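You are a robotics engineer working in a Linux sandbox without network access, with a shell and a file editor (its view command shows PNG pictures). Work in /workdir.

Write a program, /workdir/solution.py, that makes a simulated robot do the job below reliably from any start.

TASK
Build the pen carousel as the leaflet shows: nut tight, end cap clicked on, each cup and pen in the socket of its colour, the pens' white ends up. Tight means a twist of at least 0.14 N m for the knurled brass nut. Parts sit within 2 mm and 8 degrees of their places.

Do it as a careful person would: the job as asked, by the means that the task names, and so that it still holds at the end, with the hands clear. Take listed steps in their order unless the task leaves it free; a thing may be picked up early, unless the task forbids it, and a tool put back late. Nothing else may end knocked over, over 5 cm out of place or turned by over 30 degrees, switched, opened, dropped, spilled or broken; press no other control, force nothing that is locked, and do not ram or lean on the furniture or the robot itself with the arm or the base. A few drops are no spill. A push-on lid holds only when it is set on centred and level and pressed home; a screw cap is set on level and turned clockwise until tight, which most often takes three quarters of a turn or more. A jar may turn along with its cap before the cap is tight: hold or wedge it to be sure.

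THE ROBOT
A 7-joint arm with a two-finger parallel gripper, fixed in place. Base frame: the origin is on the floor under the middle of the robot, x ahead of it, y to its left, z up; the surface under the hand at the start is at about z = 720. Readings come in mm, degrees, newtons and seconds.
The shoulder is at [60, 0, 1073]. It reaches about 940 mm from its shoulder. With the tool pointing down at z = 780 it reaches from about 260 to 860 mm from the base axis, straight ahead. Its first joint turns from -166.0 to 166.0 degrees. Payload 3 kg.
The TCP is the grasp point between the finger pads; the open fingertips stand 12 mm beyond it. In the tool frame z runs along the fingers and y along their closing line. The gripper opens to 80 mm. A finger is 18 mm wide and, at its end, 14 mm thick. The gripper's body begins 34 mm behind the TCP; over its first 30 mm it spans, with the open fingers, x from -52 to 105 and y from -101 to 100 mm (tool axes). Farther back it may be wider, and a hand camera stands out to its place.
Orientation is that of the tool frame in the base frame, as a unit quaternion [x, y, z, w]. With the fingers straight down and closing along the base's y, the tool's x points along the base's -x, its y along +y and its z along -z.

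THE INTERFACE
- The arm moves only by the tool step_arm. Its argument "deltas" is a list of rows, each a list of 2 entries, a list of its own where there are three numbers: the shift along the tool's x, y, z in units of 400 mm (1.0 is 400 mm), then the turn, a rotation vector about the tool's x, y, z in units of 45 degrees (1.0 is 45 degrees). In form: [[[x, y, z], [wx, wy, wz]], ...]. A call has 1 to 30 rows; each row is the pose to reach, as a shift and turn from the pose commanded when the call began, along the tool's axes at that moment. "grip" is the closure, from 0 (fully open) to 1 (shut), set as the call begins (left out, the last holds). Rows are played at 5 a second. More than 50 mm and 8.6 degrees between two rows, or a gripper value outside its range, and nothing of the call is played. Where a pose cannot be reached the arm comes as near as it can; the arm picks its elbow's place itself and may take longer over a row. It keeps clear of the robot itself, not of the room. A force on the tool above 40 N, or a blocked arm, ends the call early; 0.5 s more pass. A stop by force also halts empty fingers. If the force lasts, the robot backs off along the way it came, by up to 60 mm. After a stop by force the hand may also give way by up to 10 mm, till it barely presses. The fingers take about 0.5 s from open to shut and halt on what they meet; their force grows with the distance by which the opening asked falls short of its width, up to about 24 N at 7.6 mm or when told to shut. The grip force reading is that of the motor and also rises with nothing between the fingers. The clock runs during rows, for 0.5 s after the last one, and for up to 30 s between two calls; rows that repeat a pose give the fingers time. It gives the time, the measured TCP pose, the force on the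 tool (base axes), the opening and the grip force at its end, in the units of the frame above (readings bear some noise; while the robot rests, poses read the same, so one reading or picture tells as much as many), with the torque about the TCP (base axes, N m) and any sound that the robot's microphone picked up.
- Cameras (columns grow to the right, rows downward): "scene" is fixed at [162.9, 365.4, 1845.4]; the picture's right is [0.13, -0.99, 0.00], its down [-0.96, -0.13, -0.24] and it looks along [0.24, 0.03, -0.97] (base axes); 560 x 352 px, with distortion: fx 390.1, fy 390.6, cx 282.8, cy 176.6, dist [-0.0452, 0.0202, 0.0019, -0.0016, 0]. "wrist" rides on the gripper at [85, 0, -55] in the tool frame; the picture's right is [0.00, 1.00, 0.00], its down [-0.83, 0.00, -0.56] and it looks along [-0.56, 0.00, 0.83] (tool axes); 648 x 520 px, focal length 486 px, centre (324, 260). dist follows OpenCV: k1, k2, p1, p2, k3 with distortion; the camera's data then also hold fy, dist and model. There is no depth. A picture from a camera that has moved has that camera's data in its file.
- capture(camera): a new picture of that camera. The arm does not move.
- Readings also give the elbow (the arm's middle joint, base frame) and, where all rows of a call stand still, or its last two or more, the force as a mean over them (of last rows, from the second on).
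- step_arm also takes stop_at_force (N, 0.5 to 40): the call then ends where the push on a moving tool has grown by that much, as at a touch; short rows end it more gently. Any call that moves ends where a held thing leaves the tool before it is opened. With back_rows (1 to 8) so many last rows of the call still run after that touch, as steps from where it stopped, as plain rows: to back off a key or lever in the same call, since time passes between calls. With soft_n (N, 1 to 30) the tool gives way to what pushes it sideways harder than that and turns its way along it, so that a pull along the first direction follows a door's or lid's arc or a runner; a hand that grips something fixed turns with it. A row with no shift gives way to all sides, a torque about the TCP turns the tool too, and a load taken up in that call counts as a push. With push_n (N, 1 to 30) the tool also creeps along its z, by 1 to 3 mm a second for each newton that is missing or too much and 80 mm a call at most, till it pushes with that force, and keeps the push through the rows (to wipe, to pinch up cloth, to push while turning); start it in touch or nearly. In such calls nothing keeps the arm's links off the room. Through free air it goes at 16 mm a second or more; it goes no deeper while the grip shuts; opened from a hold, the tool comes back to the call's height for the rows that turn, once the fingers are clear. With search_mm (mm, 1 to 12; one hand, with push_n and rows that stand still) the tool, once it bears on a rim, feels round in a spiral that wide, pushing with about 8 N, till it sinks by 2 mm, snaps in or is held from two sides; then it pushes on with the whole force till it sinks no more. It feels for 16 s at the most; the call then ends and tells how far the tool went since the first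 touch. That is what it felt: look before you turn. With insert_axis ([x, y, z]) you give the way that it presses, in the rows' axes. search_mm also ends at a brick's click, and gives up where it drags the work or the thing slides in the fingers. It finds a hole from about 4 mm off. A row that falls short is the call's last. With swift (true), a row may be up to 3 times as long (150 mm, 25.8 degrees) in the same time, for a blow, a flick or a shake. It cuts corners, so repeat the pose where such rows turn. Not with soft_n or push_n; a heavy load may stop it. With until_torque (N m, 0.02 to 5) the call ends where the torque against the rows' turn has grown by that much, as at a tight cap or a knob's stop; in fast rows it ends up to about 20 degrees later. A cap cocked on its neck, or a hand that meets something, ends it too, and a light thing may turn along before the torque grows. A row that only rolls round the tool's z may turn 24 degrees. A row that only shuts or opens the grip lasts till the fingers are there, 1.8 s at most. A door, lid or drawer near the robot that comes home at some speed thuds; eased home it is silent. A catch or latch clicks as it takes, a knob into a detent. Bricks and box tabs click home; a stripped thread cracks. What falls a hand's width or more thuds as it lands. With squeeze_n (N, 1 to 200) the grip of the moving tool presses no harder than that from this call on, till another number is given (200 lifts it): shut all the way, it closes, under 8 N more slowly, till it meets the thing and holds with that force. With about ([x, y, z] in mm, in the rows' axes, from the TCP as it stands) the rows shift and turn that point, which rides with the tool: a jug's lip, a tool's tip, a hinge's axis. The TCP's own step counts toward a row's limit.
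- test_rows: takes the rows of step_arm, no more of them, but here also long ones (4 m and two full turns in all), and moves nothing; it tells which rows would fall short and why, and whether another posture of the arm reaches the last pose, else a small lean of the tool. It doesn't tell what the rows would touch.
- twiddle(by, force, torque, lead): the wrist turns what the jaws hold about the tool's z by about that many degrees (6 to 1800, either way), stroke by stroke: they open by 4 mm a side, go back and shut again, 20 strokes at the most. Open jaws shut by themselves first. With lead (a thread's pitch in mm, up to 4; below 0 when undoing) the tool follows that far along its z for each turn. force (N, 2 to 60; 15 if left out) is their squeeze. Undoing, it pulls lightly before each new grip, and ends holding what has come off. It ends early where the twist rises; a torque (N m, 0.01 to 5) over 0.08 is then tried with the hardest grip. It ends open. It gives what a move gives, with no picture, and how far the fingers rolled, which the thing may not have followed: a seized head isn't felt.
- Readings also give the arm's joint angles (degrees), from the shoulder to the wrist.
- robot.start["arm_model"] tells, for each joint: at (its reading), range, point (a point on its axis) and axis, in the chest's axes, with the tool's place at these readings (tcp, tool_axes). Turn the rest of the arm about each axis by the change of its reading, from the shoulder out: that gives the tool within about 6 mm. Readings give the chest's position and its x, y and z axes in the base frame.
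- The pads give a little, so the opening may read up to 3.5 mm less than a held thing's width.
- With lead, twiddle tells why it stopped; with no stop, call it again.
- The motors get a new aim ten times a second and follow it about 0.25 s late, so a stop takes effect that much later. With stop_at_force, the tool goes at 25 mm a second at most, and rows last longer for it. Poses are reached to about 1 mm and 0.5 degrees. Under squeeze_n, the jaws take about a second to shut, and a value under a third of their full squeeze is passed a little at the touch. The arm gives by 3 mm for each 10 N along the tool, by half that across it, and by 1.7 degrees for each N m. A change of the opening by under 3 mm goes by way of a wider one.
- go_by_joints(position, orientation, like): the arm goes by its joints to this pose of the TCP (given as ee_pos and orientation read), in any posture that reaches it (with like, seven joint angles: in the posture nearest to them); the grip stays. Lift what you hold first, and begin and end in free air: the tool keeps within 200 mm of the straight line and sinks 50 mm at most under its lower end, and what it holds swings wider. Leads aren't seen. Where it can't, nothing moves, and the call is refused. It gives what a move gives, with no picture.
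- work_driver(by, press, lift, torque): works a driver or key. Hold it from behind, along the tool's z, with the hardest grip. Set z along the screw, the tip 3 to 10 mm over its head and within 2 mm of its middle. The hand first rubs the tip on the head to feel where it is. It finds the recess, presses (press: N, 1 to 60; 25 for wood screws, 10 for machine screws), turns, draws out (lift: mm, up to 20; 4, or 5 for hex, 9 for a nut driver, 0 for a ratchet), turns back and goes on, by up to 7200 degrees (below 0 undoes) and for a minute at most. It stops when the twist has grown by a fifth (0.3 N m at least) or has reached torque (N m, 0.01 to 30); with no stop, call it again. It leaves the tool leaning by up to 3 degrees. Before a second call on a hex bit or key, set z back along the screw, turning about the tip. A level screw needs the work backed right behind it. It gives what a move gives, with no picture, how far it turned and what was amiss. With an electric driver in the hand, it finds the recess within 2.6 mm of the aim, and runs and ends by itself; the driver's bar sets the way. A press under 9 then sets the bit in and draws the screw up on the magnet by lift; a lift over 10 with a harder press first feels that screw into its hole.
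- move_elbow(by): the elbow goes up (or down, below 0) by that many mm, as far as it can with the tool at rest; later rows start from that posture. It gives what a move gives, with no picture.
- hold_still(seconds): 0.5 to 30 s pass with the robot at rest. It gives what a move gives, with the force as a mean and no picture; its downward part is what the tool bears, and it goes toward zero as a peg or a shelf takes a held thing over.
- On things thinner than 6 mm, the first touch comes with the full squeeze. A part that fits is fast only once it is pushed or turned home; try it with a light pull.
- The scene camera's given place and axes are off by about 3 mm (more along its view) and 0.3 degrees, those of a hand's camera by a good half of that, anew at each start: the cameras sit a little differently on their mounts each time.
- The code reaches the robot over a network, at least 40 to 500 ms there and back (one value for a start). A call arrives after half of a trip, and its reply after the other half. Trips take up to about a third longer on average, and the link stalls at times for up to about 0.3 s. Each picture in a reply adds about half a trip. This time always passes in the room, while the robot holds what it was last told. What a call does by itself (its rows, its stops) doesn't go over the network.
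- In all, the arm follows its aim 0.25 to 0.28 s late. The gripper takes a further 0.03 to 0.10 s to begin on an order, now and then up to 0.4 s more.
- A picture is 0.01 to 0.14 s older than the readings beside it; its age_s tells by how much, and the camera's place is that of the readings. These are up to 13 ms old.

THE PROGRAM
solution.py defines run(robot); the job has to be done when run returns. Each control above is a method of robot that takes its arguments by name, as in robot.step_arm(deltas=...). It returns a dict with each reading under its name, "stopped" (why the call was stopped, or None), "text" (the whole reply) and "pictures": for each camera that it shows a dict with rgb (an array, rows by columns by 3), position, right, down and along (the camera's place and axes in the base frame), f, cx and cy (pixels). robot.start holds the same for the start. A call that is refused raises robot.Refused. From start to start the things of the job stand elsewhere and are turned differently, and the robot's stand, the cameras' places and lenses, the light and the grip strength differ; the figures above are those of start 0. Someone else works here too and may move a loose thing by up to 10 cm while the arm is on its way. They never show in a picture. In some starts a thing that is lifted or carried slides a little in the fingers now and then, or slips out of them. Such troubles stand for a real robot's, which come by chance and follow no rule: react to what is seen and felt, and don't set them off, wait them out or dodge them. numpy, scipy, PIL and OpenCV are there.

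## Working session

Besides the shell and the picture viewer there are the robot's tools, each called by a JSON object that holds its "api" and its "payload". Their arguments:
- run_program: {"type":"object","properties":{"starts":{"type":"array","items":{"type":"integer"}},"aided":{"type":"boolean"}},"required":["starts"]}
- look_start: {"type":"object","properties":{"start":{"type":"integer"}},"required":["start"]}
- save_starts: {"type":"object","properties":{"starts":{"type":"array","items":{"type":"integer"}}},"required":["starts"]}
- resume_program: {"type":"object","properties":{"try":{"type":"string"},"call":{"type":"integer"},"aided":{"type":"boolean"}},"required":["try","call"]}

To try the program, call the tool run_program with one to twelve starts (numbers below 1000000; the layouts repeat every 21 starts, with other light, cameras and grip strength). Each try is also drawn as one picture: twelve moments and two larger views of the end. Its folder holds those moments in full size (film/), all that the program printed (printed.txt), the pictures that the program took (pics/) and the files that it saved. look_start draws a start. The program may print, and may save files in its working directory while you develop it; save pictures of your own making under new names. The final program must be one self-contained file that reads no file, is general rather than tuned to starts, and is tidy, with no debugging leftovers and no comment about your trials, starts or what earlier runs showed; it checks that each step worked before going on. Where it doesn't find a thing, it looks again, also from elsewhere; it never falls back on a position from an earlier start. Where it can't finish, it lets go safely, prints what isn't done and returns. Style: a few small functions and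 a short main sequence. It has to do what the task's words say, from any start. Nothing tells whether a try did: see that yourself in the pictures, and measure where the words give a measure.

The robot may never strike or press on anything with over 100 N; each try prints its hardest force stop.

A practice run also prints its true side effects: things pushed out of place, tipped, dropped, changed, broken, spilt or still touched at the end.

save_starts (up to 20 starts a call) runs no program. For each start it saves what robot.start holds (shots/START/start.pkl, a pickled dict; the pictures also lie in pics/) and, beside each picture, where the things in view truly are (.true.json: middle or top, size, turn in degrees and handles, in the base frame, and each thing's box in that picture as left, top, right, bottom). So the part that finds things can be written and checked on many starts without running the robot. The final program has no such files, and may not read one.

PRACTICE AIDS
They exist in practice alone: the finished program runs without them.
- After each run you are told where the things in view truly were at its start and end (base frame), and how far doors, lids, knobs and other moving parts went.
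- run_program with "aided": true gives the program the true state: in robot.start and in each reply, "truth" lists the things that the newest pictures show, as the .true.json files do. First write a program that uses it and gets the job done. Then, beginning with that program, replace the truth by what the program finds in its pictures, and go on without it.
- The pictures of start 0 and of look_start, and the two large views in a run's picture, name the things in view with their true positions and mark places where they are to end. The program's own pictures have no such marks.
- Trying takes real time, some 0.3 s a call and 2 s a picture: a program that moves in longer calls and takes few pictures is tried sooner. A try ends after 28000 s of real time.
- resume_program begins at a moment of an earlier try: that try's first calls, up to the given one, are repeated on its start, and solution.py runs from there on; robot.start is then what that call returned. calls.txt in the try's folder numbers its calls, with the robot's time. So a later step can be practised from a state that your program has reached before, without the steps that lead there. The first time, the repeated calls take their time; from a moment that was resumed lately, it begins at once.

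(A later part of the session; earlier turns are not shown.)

View /workdir/v/a.png

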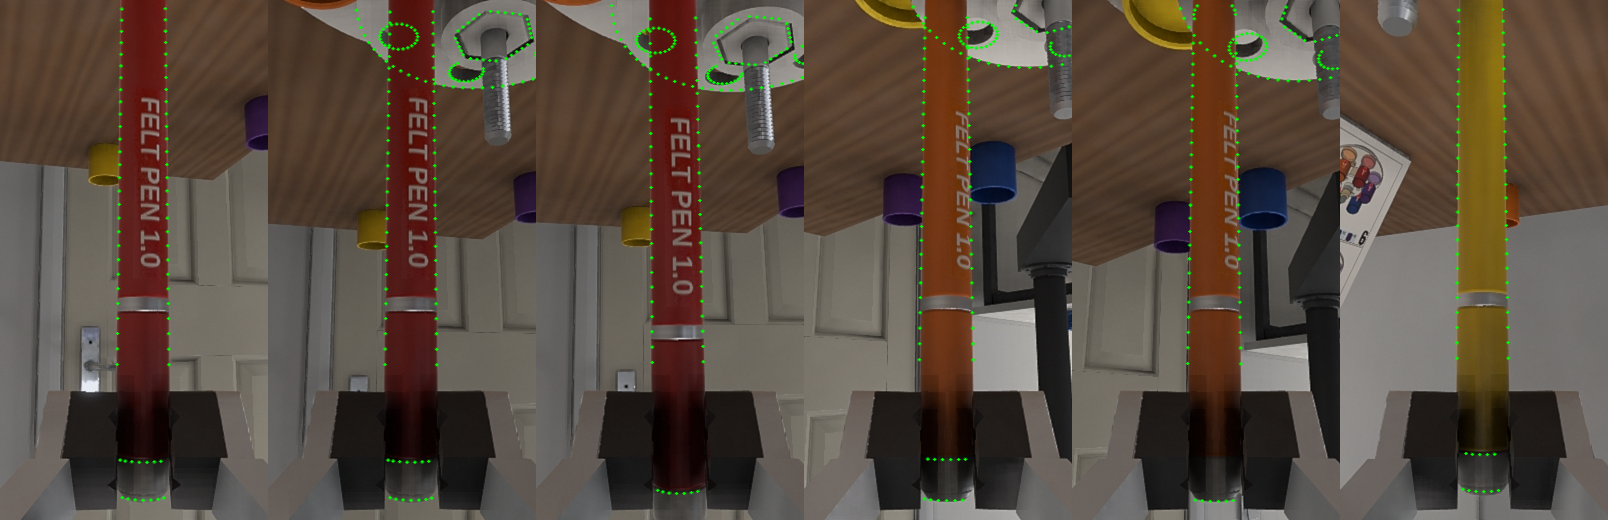

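```bash
cd /workdir; ls; wc src/*; cat src/a_kit.py src/b_vision.py
```

```text
dev
pics
runs
shots
solution.py
src
src_016
src_018
start0
v
  237  1256  9775 src/a_kit.py
  535  3469 26802 src/b_vision.py
  235  1354 11043 src/c_arm.py
  333  1964 17051 src/d_bench.py
  469  2563 22197 src/e_job.py
   73   603  5138 src/z_dev.py
 1882 11209 92006 total
"""Builds the pen carousel: finds the parts with the wrist camera and fits them in the leaflet's order.

Lengths are in mm and angles in degrees. A pose is a 4 x 4 matrix in the base frame; a part's
origin is the middle of its underside, and its z runs up its axis.
"""
import itertools
import re
from dataclasses import dataclass, field
from functools import cached_property

import cv2
import numpy as np
from scipy import ndimage
from scipy.optimize import least_squares, linear_sum_assignment
from scipy.spatial import ConvexHull
from scipy.spatial.transform import Rotation

TABLE = 720.0
SHOULDER = np.array([60.0, 0.0, 1073.0])
X, Y, Z = np.eye(3)
COLOURS = ("red", "orange", "yellow", "green", "blue", "purple")  # anticlockwise on the turntable


# ---------------------------------------------------------------- geometry

def pose(position=(0, 0, 0), turn=(0, 0, 0)):
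    """The pose with this position and rotation vector, or a stack of them."""
    rotation = Rotation.from_rotvec(np.asarray(turn, float), degrees=True).as_matrix()
    m = np.zeros(rotation.shape[:-2] + (4, 4))
    m[..., :3, :3], m[..., :3, 3], m[..., 3, 3] = rotation, position, 1
    return m


def apply(m, points):
    return np.asarray(points, float) @ m[:3, :3].T + m[:3, 3]


def heading(angle):
    return np.array([np.cos(np.radians(angle)), np.sin(np.radians(angle)), 0.0])


def angle_of(vector):
    return np.degrees(np.arctan2(vector[1], vector[0]))


def direction(lean, angle):
    return np.sin(np.radians(lean)) * heading(angle) + np.cos(np.radians(lean)) * Z


def lean_of(vector):
    return np.degrees(np.arctan2(np.hypot(*vector[:2]), vector[2]))


def wrap(angle):
    return (angle + 180) % 360 - 180


def raised(m, by):
    return pose(by * Z) @ m


def sixfold(distance, *sizes):
    return [(*(distance * heading(60 * k))[:2], *sizes) for k in range(6)]


# ---------------------------------------------------------------- the kit

@dataclass
class Shape:
    """What a kind of part looks like, in its own frame."""
    body: list                                  # stacked cylinders: radius, bottom, top
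    rims: list                                  # circular edges on the axis: height, radius
    marks: list                                 # coloured annuli: tint, height, inner and outer radius
    walls: list = field(default_factory=list)   # cylinders whose sides show: radius, bottom, top
    lines: list = field(default_factory=list)   # further circular edges: x, y, height, radius
    hexes: list = field(default_factory=list)   # hexagonal edges: height, half width across flats
    bosses: list = field(default_factory=list)  # cylinders that show only in outline: x, y, radius, bottom, top
    skin: str = ""                              # its tint from any side, if that tells it from the rest
    leans: range = range(0, 181, 30)            # angles at which it may come to rest after a fall
    reversible: bool = False                    # fits either way up
    width: float = 0.0                          # between the fingers
    hold: float = 0.0                           # height of the TCP above the underside when gripped
    ledge: float = 0.0                          # height of the surface under the fingertips then
    mouth: float = 0.0                          # height above the table at which it meets its place
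    seat: float = 0.0                           # height of the underside above the table when fitted

    @property
    def radius(self):
        return max(r for r, _, _ in self.body)

    @property
    def height(self):
        return max(top for _, _, top in self.body)

    @property
    def flat(self):
        """Too wide to come to rest on its side. Such a part's turn about its axis is measured, too."""
        return self.radius > 40


def underside(radius):
    return [(0, 0, 0, radius)]


SHAPES = {
    "turntable": Shape(
        [(97.7, 0, 6), (11, 6, 68)], [(6, 97.7)], [("pale", 6, 0, 96), ("vivid", 13, 50, 90)],
        lines=[(0, 0, 68, 4.35)], bosses=sixfold(70, 25.35, 6, 13.8) + sixfold(33, 9.5, 6, 11.8),
        leans=range(0, 25, 6), width=22, hold=69, mouth=128, seat=24),
    "foot": Shape(
        [(70, 0, 8), (4, 8, 128)], [(8, 70)], [("dark", 10, 0, 67)], walls=[(4, 30, 124)]),
    "ring": Shape(
        [(44, 0, 6), (17, 6, 16)], [(6, 44)], [("pale", 6, 0, 43)],
        lines=sixfold(33, 6, 6.6), hexes=[(16, 11.3)],
        leans=range(0, 41, 10), width=35, ledge=6, mouth=92, seat=76),
    "bearing": Shape(
        [(22, 0, 10)], [(10, 22), (10.3, 17.9), (10.3, 9)], [("grey", 10, 6, 21), ("dark", 10, 10, 17)],
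        walls=[(22, 1, 9)], leans=range(0, 61, 15), reversible=True, width=44, mouth=128, seat=14),
    "cup": Shape(
        [(22, 0, 42)], [(42, 22), (42, 20)], [("own", 42, 20, 22), ("own", 38, 0, 21)],
        walls=[(22, 2, 40)], lines=underside(22), skin="own", width=44, hold=40, mouth=38, seat=30),
    "nut": Shape(
        [(13.7, 0, 14)], [(14, 13.7), (13.3, 4.35)], [("brass", 14, 6, 13)],
        walls=[(13.7, 1, 13)], lines=underside(13.6), skin="brass",
        leans=range(0, 91, 30), reversible=True, width=27.5, mouth=128, seat=102.5),
    "collar": Shape(
        [(15, 0, 9)], [(8.5, 15), (8.2, 4.35)], [("grey", 9, 6, 14), ("wood", 5, 19, 23)],
        walls=[(15, 1, 8)], lines=[(0, 0, 0.4, 15)],
        leans=range(0, 91, 18), reversible=True, width=30, mouth=128, seat=92),
    "sleeve": Shape(
        [(17, 0, 46)], [(45.5, 17), (45.5, 13.1)], [("wood", 46, 14, 16), ("wood", 20, 0, 16)],
        walls=[(17, 2, 44)], lines=underside(17), skin="light wood",
        leans=range(0, 91, 30), reversible=True, width=34, hold=46, mouth=92, seat=30),
    "cap": Shape(
        [(9, 0, 14), (4, 14, 19)], [(15.3, 8.1)], [("dark", 15, 0, 7), ("wood", 12, 14, 19)],
        walls=[(9, 1, 13)], lines=underside(9), skin="dark", width=18, hold=15, mouth=128, seat=118),
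    "pen": Shape(
        [(6, 0, 133.4), (4.3, 133.4, 135)], [(133.4, 5.8)], [("pale", 133, 0, 4), ("not pale", 133, 8, 11)],
        walls=[(6, 10, 120)], lines=underside(6) + [(0, 0, 126, 6)], skin="own", width=12, hold=128, mouth=82, seat=30),
}
PEN_BAND, PEN_END = 93.5, 126.0     # where a pen's silver band is, and where its white end begins
BLOCK_HEIGHT = 37.0
PEN_IN_BLOCK = 8.0      # height of a pen's tip above the table
LEAFLET_WIDTH = 420.0

TINTS = {               # hue, saturation, and brightness relative to the table's
    "red": ((-15, 11), (0.35, 1), (0.15, 9)),
    "orange": ((11, 31), (0.6, 1), (0.2, 9)),
    "yellow": ((35, 65), (0.5, 1), (0.2, 9)),
    "green": ((85, 165), (0.25, 1), (0.1, 9)),
    "blue": ((200, 245), (0.3, 1), (0.1, 9)),
    "purple": ((252, 305), (0.25, 1), (0.1, 9)),
    "brass": ((33, 66), (0.17, 1), (0.3, 9)),
    "wood": ((12, 42), (0.17, 0.66), (0.15, 9)),
    "light wood": ((12, 45), (0.12, 0.55), (1.25, 9)),
    "vivid": ((-20, 340), (0.35, 1), (0.1, 9)),
    "grey": ((-20, 340), (0, 0.22), (0, 9)),
    "dark": ((-20, 340), (0, 0.27), (0, 0.95)),
    "pale": ((-20, 340), (0, 0.22), (0.95, 9)),
}
WOOD = np.array([1.0, 0.775, 0.59])     # the table's colour in white light
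PEN_HUES = dict(zip(COLOURS, (3, 21, 54, 132, -141, -108)))     # counted round the table's colour, which pens mirror


@dataclass(eq=False)
class Part:
    kind: str
    colour: str = ""
    pose: np.ndarray = None
    fitted: bool = False

    @property
    def name(self):
        return f"{self.colour} {self.kind}".strip()

    @property
    def shape(self):
        return SHAPES[self.kind]

    @property
    def place(self):
        return self.pose[:3, 3]

    @property
    def axis(self):
        return self.pose[:3, 2]

    @property
    def middle(self):
        return self.place + self.shape.height / 2 * self.axis

    @property
    def upright(self):
        return lean_of(self.axis) < 9

    @property
    def standing(self):
        return self.upright and abs(self.place[2] - self.rest) < 3

    @property
    def top(self):
        return max(column[4] for column in self.columns())

    @property
    def rest(self):
        """Height of the underside while the part stands where it belongs."""
        return TABLE + (self.shape.seat if self.fitted else PEN_IN_BLOCK * (self.kind == "pen"))

    def span(self, tool):
        """Its width between the fingers of a hand in this pose."""
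        return self.shape.height if abs(self.axis @ tool[:3, 1]) > 0.7 else self.shape.width

    def tint(self, name):
        return self.colour if name == "own" else name

    def columns(self):
        """The part as upright cylinders: x, y, radius, bottom, top."""
        columns = []
        for radius, bottom, top in self.shape.body:
            if abs(self.axis[2]) > 0.999:
                heights = sorted(self.place[2] + self.axis[2] * np.array([bottom, top]))
                columns.append((*(self.place + (bottom + top) / 2 * self.axis)[:2], radius, *heights))
                continue
            count = int((top - bottom) / radius) + 1
            half = radius * np.hypot(*self.axis[:2]) + (top - bottom) / count / 2 * abs(self.axis[2])
            for along in np.linspace(bottom, top, 2 * count + 1)[1::2]:
                x, y, z = self.place + along * self.axis
                columns.append((x, y, radius * (1.1 - 0.1 * abs(self.axis[2])), z - half, z + half))
        return columns

    def sockets(self):
        return [(*apply(self.pose, (x, y, 0))[:2], radius, self.place[2] + bottom, self.place[2] + top)
                for x, y, radius, bottom, top in self.shape.bosses]

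    def lay(self, middle, axis):
        """Gives the part this middle and axis, with its y level."""
        self.pose = pose(middle, angle_of(axis) * Z) @ pose(turn=lean_of(axis) * Y) @ pose(-self.shape.height / 2 * Z)


# ---------------------------------------------------------------- pictures

def finger_boxes(opening):
    """The fingers as boxes in the tool frame: lowest and highest corner."""
    half = opening / 2
    one = [((-10, half, -5), (10, half + 15, 12.5)), ((-11, half + 8, -13), (11, half + 21, -5)),
           ((-11, half + 11, -34), (11, half + 27, -13))]
    return one + [((a[0], -b[1], a[2]), (b[0], -a[1], b[2])) for a, b in one]


def box_points(box, step=1000.0):
    """Points on a box's surface, its corners among them."""
    axes = [np.linspace(a, b, int(np.ceil((b - a) / step)) + 1) for a, b in zip(*box)]
    grid = np.stack(np.meshgrid(*axes), -1).reshape(-1, 3)
    return grid[((grid == box[0]) | (grid == box[1])).any(1)]


def unobstructed(points, eye, columns):
    """Which points the eye sees past these upright cylinders."""
    seen, ray = np.ones(len(points), bool), eye - points
    for x, y, radius, bottom, top in columns:
        enter, leave = np.sort([np.clip((z - points[:, 2]) / ray[:, 2], 0, 1) for z in (bottom + 0.2, top - 0.2)], 0)
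        offset = points[:, :2] - (x, y)
        nearest = np.clip(-(offset * ray[:, :2]).sum(1) / (ray[:, :2] ** 2).sum(1), enter, leave)
        seen &= (leave <= enter) | (np.linalg.norm(offset + nearest[:, None] * ray[:, :2], axis=1) > radius - 0.2)
    return seen


def to_hsv(rgb):
    hue, saturation, value = cv2.split(cv2.cvtColor(rgb.astype(np.float32), cv2.COLOR_RGB2HSV))
    return (hue + 20) % 360 - 20, saturation, value


def grain(image):
    """Edge direction per pixel as (cos 2a, sin 2a), fading to zero where there is no clear edge."""
    level = np.log(image + 25)
    gx, gy = (cv2.Sobel(level, cv2.CV_32F, dx, 1 - dx, scale=1 / 8) for dx in (1, 0))
    xx, yy, xy = (cv2.GaussianBlur((a * b).sum(2), (0, 0), 0.7) for a, b in ((gx, gx), (gy, gy), (gx, gy)))
    return np.dstack([xx - yy, 2 * xy]) / (xx + yy + 0.05 ** 2)[..., None]


def camera_pose(picture):
    axes = np.transpose([picture[axis] for axis in ("right", "down", "along")])
    return pose(picture["position"], Rotation.from_matrix(axes).as_rotvec(degrees=True))


class Optics:
    """What is learnt about the wrist camera: its colour cast and how it really sits on its mount."""

    def __init__(self, to_tool):
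        self.to_tool = to_tool
        self.gains = np.ones(3)
        self.mount = np.zeros(6)

    def balance(self, views):
        pixels = np.vstack([view.raw[::4, ::4].reshape(-1, 3) for view in views])
        hue, saturation, _ = (channel[0] for channel in to_hsv(pixels[None]))
        wood = pixels[(hue > 10) & (hue < 40) & (saturation > 0.28) & (saturation < 0.7)]
        self.gains = WOOD / np.median(wood / wood[:, :1], axis=0)


class View:
    """One picture of the wrist camera."""

    def __init__(self, picture, opening, optics):
        self.raw = np.asarray(picture["rgb"])
        self.lens = np.array([[picture["f"], 0, picture["cx"]], [0, picture["f"], picture["cy"]], [0, 0, 1]])
        self.nominal = camera_pose(picture)
        self.opening, self.optics = opening, optics
        self.tints, self.sighted = {}, {}

    @property
    def tool(self):
        return self.nominal @ self.optics.to_tool

    @property
    def camera(self):
        return self.nominal @ pose(self.optics.mount[:3], self.optics.mount[3:])

    def project(self, points):
        q = apply(np.linalg.inv(self.camera), points) @ self.lens.T
        return q[..., :2] / np.maximum(q[..., 2:], 1)

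    @cached_property
    def image(self):
        burnt = self.raw.max(2, keepdims=True) > 250
        return cv2.GaussianBlur((self.raw * np.where(burnt, 1, self.optics.gains)).astype(np.float32), (0, 0), 0.7)

    @cached_property
    def paleness(self):
        return self.image.min(2)

    @cached_property
    def grain(self):
        return grain(self.image)

    @cached_property
    def clear(self):
        """The pixels that the fingers leave free."""
        mask = np.pad(np.ones(np.subtract(self.raw.shape[:2], 2), np.uint8), 1)
        for box in finger_boxes(self.opening):
            mask[self.silhouette(apply(self.tool, box_points(box)))] = 0
        return cv2.erode(mask, np.ones((7, 7), np.uint8)).astype(np.float32)

    @cached_property
    def hsv(self):
        hue, saturation, value = to_hsv(self.image)
        wood = (hue > 15) & (hue < 36) & (saturation > 0.25) & (saturation < 0.6)
        return hue, saturation, value / np.median(value[wood] if wood.mean() > 0.02 else value)

    def tint(self, name):
        if name.startswith("not "):
            return self.clear - self.tint(name[4:])
        if name not in self.tints:
            inside = [(channel >= low) & (channel <= high) for channel, (low, high) in zip(self.hsv, TINTS[name])]
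            self.tints[name] = np.all(inside, axis=0)
        return self.tints[name] * self.clear

    def sample(self, layer, pixels):
        values = cv2.remap(layer, pixels.astype(np.float32).reshape(-1, *pixels.shape[-2:]), None, cv2.INTER_LINEAR)
< truncated lines 378-513 >
...p in shape.bosses:
        ring, along = circle(radius)
        far = ring @ (eye - (x, y, 0)) < radius ** 2
        points.append(ring + (x, y, 0) + np.outer(np.where(far, top, bottom), Z))
        tangents.append(along)
    for radius, bottom, top in shape.walls:
        heights = np.linspace(bottom, top, int(5 + (top - bottom) / 4))
        spread = np.degrees(np.arccos(min(radius / np.hypot(*eye[:2]), 1)))
        for side in (-spread, spread):
            points.append(radius * heading(angle_of(eye) + side) + np.outer(heights, Z))
            tangents.append(np.tile(Z, (len(heights), 1)))
    for z, apothem in shape.hexes:
        for angle in range(0, 360, 60):
            along = heading(angle + 90)
            points.append(apothem * (heading(angle) + np.outer(np.linspace(-0.4, 0.4, 5), along)) + z * Z)
            tangents.append(np.tile(along, (5, 1)))
    return apply(part.pose, np.vstack(points)), np.vstack(tangents) @ part.pose[:3, :3].T


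def visible_outline(parts, view, others):
    """The same for several parts, without what they, the others or the fingers hide."""
    points, tangents = [], []
    for part in parts:
        p, t = outline(part, view)
        blockers = [c for q in parts if q is not part for c in q.columns()]
        blockers += [(x, y, r + 1.5, low - 1, high + 1) for q in others for x, y, r, low, high in q.columns()]
        seen = view.shows(p, blockers) & faces(part, p, view)
        if part.kind == "pen" and part.upright:
            seen &= p[:, 2] > TABLE + BLOCK_HEIGHT
        points.append(p[seen])
        tangents.append(t[seen])
    return np.vstack(points), np.vstack(tangents)


def faces(part, points, view):
    """Which points the part itself doesn't hide, however it is tilted."""
    inward = np.linalg.inv(part.pose)
    local, eye = apply(inward, points), apply(inward, view.camera[:3, 3])
    solids = [(0, 0, radius, bottom, top - 0.6) for radius, bottom, top in part.shape.body] + part.shape.bosses
    return unobstructed(local, eye, solids)


def normals(view, points, tangents):
    """Where the points lie in the picture, and the direction across their edges there."""
    pixels = view.project(points)
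    along = view.project(points + 0.1 * tangents) - pixels
    along /= np.linalg.norm(along, axis=-1, keepdims=True) + 1e-9
    return pixels, along[..., ::-1] * (1, -1)


def match(view, points, tangents, layer):
    """How well the picture's edge runs along the given one at each point (-1 to 1)."""
    pixels, across = normals(view, points, tangents)
    (dx, dy), (cos, sin) = np.moveaxis(across, -1, 0), np.moveaxis(view.sample(layer, pixels), -1, 0)
    return cos * (dx * dx - dy * dy) + sin * 2 * dx * dy


def agreement(views, parts, others=(), least=16):
    """How well the pictures show the parts' edges where they should be (-1 to 1), less if few points are in view."""
    edges = [(view, *visible_outline(parts, view, others)) for view in views]
    matches = np.concatenate([match(view, p, t, view.grain) for view, p, t in edges if len(p)] + [[]])
    return matches.sum() / max(len(matches), least)


def nearest_edges(view, layer, points, tangents, window):
    """The picture's edge beside each point, within a window of some pixels: place, normal, strength."""
    pixels, across = normals(view, points, tangents)
    steps = np.arange(-window - 1, window + 1.01, 0.25)
    profile = 0
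    for shift in (-1, 0, 1):
        spots = pixels[:, None] + steps[:, None] * across[:, None] + shift * (across[:, ::-1] * (1, -1))[:, None]
        profile += np.atleast_3d(cv2.remap(layer, spots.astype(np.float32), None, cv2.INTER_CUBIC)) / 3
    slope = np.linalg.norm(profile[:, 4:] - profile[:, :-4], axis=2)
    before, here, after, steps = slope[:, :-2], slope[:, 1:-1], slope[:, 2:], steps[3:-3]
    merit = ((here >= before) & (here > after)) * here * np.exp(-0.5 * (steps / window) ** 2)
    at = (np.arange(len(points)), merit.argmax(1))
    offset = steps[at[1]] + 0.125 * (before - after)[at] / np.minimum((before - 2 * here + after)[at], -1e-6)
    return pixels + np.clip(offset, -window, window)[:, None] * across, across, merit[at]


def shifted(frame, twist):
    """The motion, in the base frame, of a shift and turn along a frame's axes."""
    return frame @ pose(twist[..., :3], twist[..., 3:]) @ np.linalg.inv(frame)


def refine(views, parts, frame, spread, others=(), windows=(5, 3, 2, 1.5), mount_spread=(0,) * 6):
    """Moves the parts, as one body, till their edges lie on those in the pictures.

    The spreads say how far the body may be off along and about the frame's axes, and the camera on its mount.
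    """
    optics = views[0].optics
    spread = np.r_[spread, mount_spread]
    free, change = spread > 0, np.zeros(12)
    first_poses, first_mount = [part.pose for part in parts], optics.mount
    for window in windows:
        undo, pairs = np.linalg.inv(shifted(frame, change[:6])), []
        for view in views:
            points, tangents = visible_outline(parts, view, others)
            if len(points):
                layer = view.paleness if parts[0].shape.bosses else view.image
                pixels, across, strength = nearest_edges(view, layer, points, tangents, window)
                pairs.append((view, apply(undo, points), pixels, across * (strength > 4)[:, None]))

        def misfit(values):
            change[free] = values
            optics.mount, motion = first_mount + change[6:], shifted(frame, change[:6])
            gaps = [((view.project(apply(motion, points)) - pixels) * across).sum(1)
                    for view, points, pixels, across in pairs]
            gaps = np.concatenate(gaps + [[]]) / (window / 3)
            return np.r_[gaps / np.sqrt(1 + gaps ** 2), values / spread[free]]

        misfit(least_squares(misfit, change[free], x_scale=spread[free], max_nfev=8).x)
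        for part, first in zip(parts, first_poses):
            part.pose = shifted(frame, change[:6]) @ first


def scan(views, parts, frame, ranges, others=(), blur=1.0):
    """Moves the parts, as one body, to the best of all shifts and turns along the frame's axes in the ranges."""
    motions = shifted(frame, np.stack(np.meshgrid(*ranges), -1).reshape(-1, 6))
    turns, scores, count = motions[:, :3, :3].swapaxes(1, 2), np.zeros(len(motions)), 0
    for view in views:
        points, tangents = (edge[::len(edge) // 90 + 1] for edge in visible_outline(parts, view, others))
        if len(points):
            layer = cv2.GaussianBlur(view.grain, (0, 0), blur)
            scores += match(view, points @ turns + motions[:, None, :3, 3], tangents @ turns, layer).sum(1)
            count += len(points)
    for part in parts:
        part.pose = motions[scores.argmax()] @ part.pose
    return scores.max() / max(count, 16)


def socket_turn(views, turntable, others=()):
    """By how much the turntable's pose must turn for its coloured sockets to lie on those in the pictures."""
    angles, votes = np.arange(360.0), np.zeros(360)
    spots = [(70 + r * np.cos(a), r * np.sin(a), 13.5) for r in (15, 24) for a in np.arange(0, 6.28, 0.35)]
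    points = np.vstack([apply(turntable.pose @ pose(turn=angle * Z), spots) for angle in angles])
    for view in views:
        seen, pixels = view.shows(points, [c for q in others for c in q.columns()]), view.project(points)
        for k, colour in enumerate(COLOURS):
            votes += np.roll((view.sample(view.tint(colour), pixels) * seen).reshape(360, -1).sum(1), -60 * k)
    return angles[votes.argmax()]


def white_end_shows(views, pen):
    end = apply(pen.pose, [(0, 0, pen.shape.height)])
    return any(view.sample(view.tint("grey"), view.project(end))[0] > 0.5 for view in views)


def pen_hue(views, pen, others):
    """The hue of an upright pen's near side, to compare with PEN_HUES."""
    total = np.zeros(3)
    for view in views:
        front = pen.shape.radius * heading(angle_of(view.camera[:3, 3] - pen.place))
        points = pen.place + front + np.outer(np.linspace(0.28, 0.88, 20) * pen.shape.height, Z)
        seen = view.shows(points, [(x, y, r + 2, *ends) for q in others for x, y, r, *ends in q.columns()])
        if seen.sum() > 5:
            pixels = view.project(points[seen])
            colour = np.median(view.sample(view.image, pixels), axis=0)
            total += (colour / colour.sum() - WOOD / WOOD.sum()) * np.linalg.norm(pixels[0] - pixels[-1])
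    red, green, blue = total
    return angle_of((red - (green + blue) / 2, 0.866 * (green - blue)))


# ---------------------------------------------------------------- finding what has fallen

ANYHOW = (5, 5, 5, 10, 10, 0)       # spreads of a thing that may lie at any angle, along its own axes


def perches(views, part, centre, reach):
    """Where the middle may be of a part that lies roughly level, be it on other things; the likeliest first."""
    marks = [mark for mark in part.shape.marks if mark[2] < part.shape.radius]
    half = int((reach + part.shape.radius) / CELL)
    corner, size, found = np.asarray(centre[:2]) - half * CELL, 2 * half + 1, []
    for base in TABLE + np.arange(0, 97, 6):
        scores = sum((rims_showing(view, part, base, corner, size) + 0.1)
                     * marks_showing(view, part, base, corner, size, marks) for view in views)
        found += [(*peak, base + part.shape.height / 2) for peak in peaks(scores, corner, 6)]
    found = np.array(sorted(found, reverse=True))[:, 1:]
    return [p for i, p in enumerate(found) if np.all(np.linalg.norm((found[:i] - p)[:, :2], axis=1) > 20)]


def clouds(views, tint, centre, reach, columns, allowed, cell=3.0):
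    """Clouds of allowed points near the centre that have the tint in most views, the largest first.

    The columns are things already known; where they have the tint themselves, they don't count.
    """
    size, heights = int(2 * reach / cell), np.arange(TABLE + 4, TABLE + 170, cell)
    corner = np.asarray(centre[:2]) - reach
    hits, looks = np.zeros((2, len(heights), size, size), np.float32)
    for view in views:
        tinted, counted = view.tint(tint), view.clear.copy()
        for x, y, radius, bottom, top in columns:
            inside = view.silhouette(np.vstack([circle(radius + 2)[0] + (x, y, z) for z in (bottom - 1, top + 1)]))
            if tinted[inside].sum() > 0.3 * view.clear[inside].sum():
                counted[inside] = 0
        hits += [view.flatten(tinted * counted, z, corner, (size, size), cell) for z in heights]
        looks += [view.flatten(counted, z, corner, (size, size), cell) for z in heights]
    share = ndimage.uniform_filter(hits / (looks + 0.2 * len(views)), 3)
    layer, row, column = np.nonzero(share > 0.25)
    points, share = np.c_[corner + cell * np.c_[column, row], heights[layer]], share[layer, row, column]
    keep = allowed(points)
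    for x, y, radius, _, top in columns:
        keep &= (np.hypot(*(points[:, :2] - (x, y)).T) > radius) | (points[:, 2] > top)
    solid = np.zeros(hits.shape, bool)
    solid[layer, row, column] = keep & (share > 0.7 * share[keep].max(initial=0))
    labels = ndimage.label(ndimage.binary_dilation(solid, iterations=3))[0][layer, row, column]
    labels *= solid[layer, row, column]
    return sorted((points[labels == label] for label in set(labels) - {0}), key=len, reverse=True)


def attitudes(part, cloud):
    """The directions that the axis of a part in this cloud of points may have."""
    if part.kind == "pen":
        return np.linalg.svd(cloud - cloud.mean(0), full_matrices=False)[2][:1]
    leans = part.shape.leans
    return [direction(lean, angle) for lean in leans
            for angle in np.linspace(0, 360, int(1 + 500 * np.sin(np.radians(lean)) / leans.step), endpoint=False)]


def fit_to_cloud(views, part, cloud, others):
    """Gives the part the pose near a cloud of points that best explains the pictures' edges."""
    across, guesses = np.arange(-12, 12.1, 3), []
    centre = (np.percentile(cloud, 3, axis=0) + np.percentile(cloud, 97, axis=0)) / 2
    for axis in attitudes(part, cloud):
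        part.lay(centre, axis)
        score = scan(views, [part], pose(centre), (across, across, np.arange(-24, 13, 4), 0, 0, 0), others, 2.5)
        guesses.append((score, part.pose))
    fits = []
    for _, part.pose in sorted(guesses, key=lambda guess: -guess[0])[:4]:
        fits.append((settle(views, part, others), part.pose))
    return max(fits, key=lambda fit: fit[0])


def align_pen(views, pen):
    """Slides and flips a pen along its axis till its colour and its white end lie on those in the pictures."""
    shifts, own = np.arange(-120.0, 121), np.arange(pen.shape.height + 1)
    points, colour, white = pen.middle + np.outer(shifts, pen.axis), 0, 0
    for view in views:
        front = np.cross(pen.axis, np.cross(view.camera[:3, 3] - pen.middle, pen.axis))
        pixels = view.project(points + pen.shape.radius * front / np.linalg.norm(front))
        colour += view.sample(view.tint(pen.colour), pixels)
        white += view.sample(view.tint("grey"), pixels)
    coloured = (own < PEN_END) & (abs(own - PEN_BAND) > 2)
    scores = [np.correlate(colour - 0.3 * colour.max(), coloured[::way]) + np.correlate(white, ~coloured[::way])
              for way in (1, -1)]
    flipped, first = np.unravel_index(np.argmax(scores), np.shape(scores))
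    pen.lay(points[first] + pen.shape.height / 2 * pen.axis, pen.axis * (-1 if flipped else 1))


def orient(views, part, others):
    """Finds what a part's outline leaves open: how the turntable or the ring is turned, or which way a pen points."""
    if part.kind == "turntable":
        part.pose = part.pose @ pose(turn=socket_turn(views, part, others) * Z)
    if part.kind == "ring":
        scan(views, [part], part.pose, (0, 0, 0, 0, 0, np.arange(-30, 30, 2)), others, 2)
    if part.kind == "pen":
        align_pen(views, part)
        scan(views, [part], part.pose, (0, 0, np.arange(-6, 7), 0, 0, 0), others)


def settle(views, part, others):
    """Measures a part that may lie at any angle, and returns its agreement with the pictures.

    One that lies or stands on the table is put exactly so.
    """
    shape = part.shape
    to_middle, spread = pose(shape.height / 2 * Z), ANYHOW[:5] + (10 * shape.flat,)
    refine(views, [part], part.pose @ to_middle, spread, others, (8, 5, 3))
    orient(views, part, others)
    refine(views, [part], part.pose @ to_middle, spread, others)
    (x, y, z), axis = part.middle, part.axis * (-1 if shape.reversible and part.axis[2] < 0 else 1)
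    if lean_of(axis) < 6 and abs(z - shape.height / 2 - part.rest) < 2:
        part.pose = pose((x, y, part.rest), angle_of(part.pose[:, 0]) * Z)
    elif abs(axis[2]) * shape.height < 5 and abs(z - shape.radius - TABLE) < 2.5:
        part.lay((x, y, TABLE + shape.radius), axis * (1, 1, 0))
    elif not shape.flat:
        part.lay((x, y, z), axis)
    return agreement(views, [part], others, 50)
```

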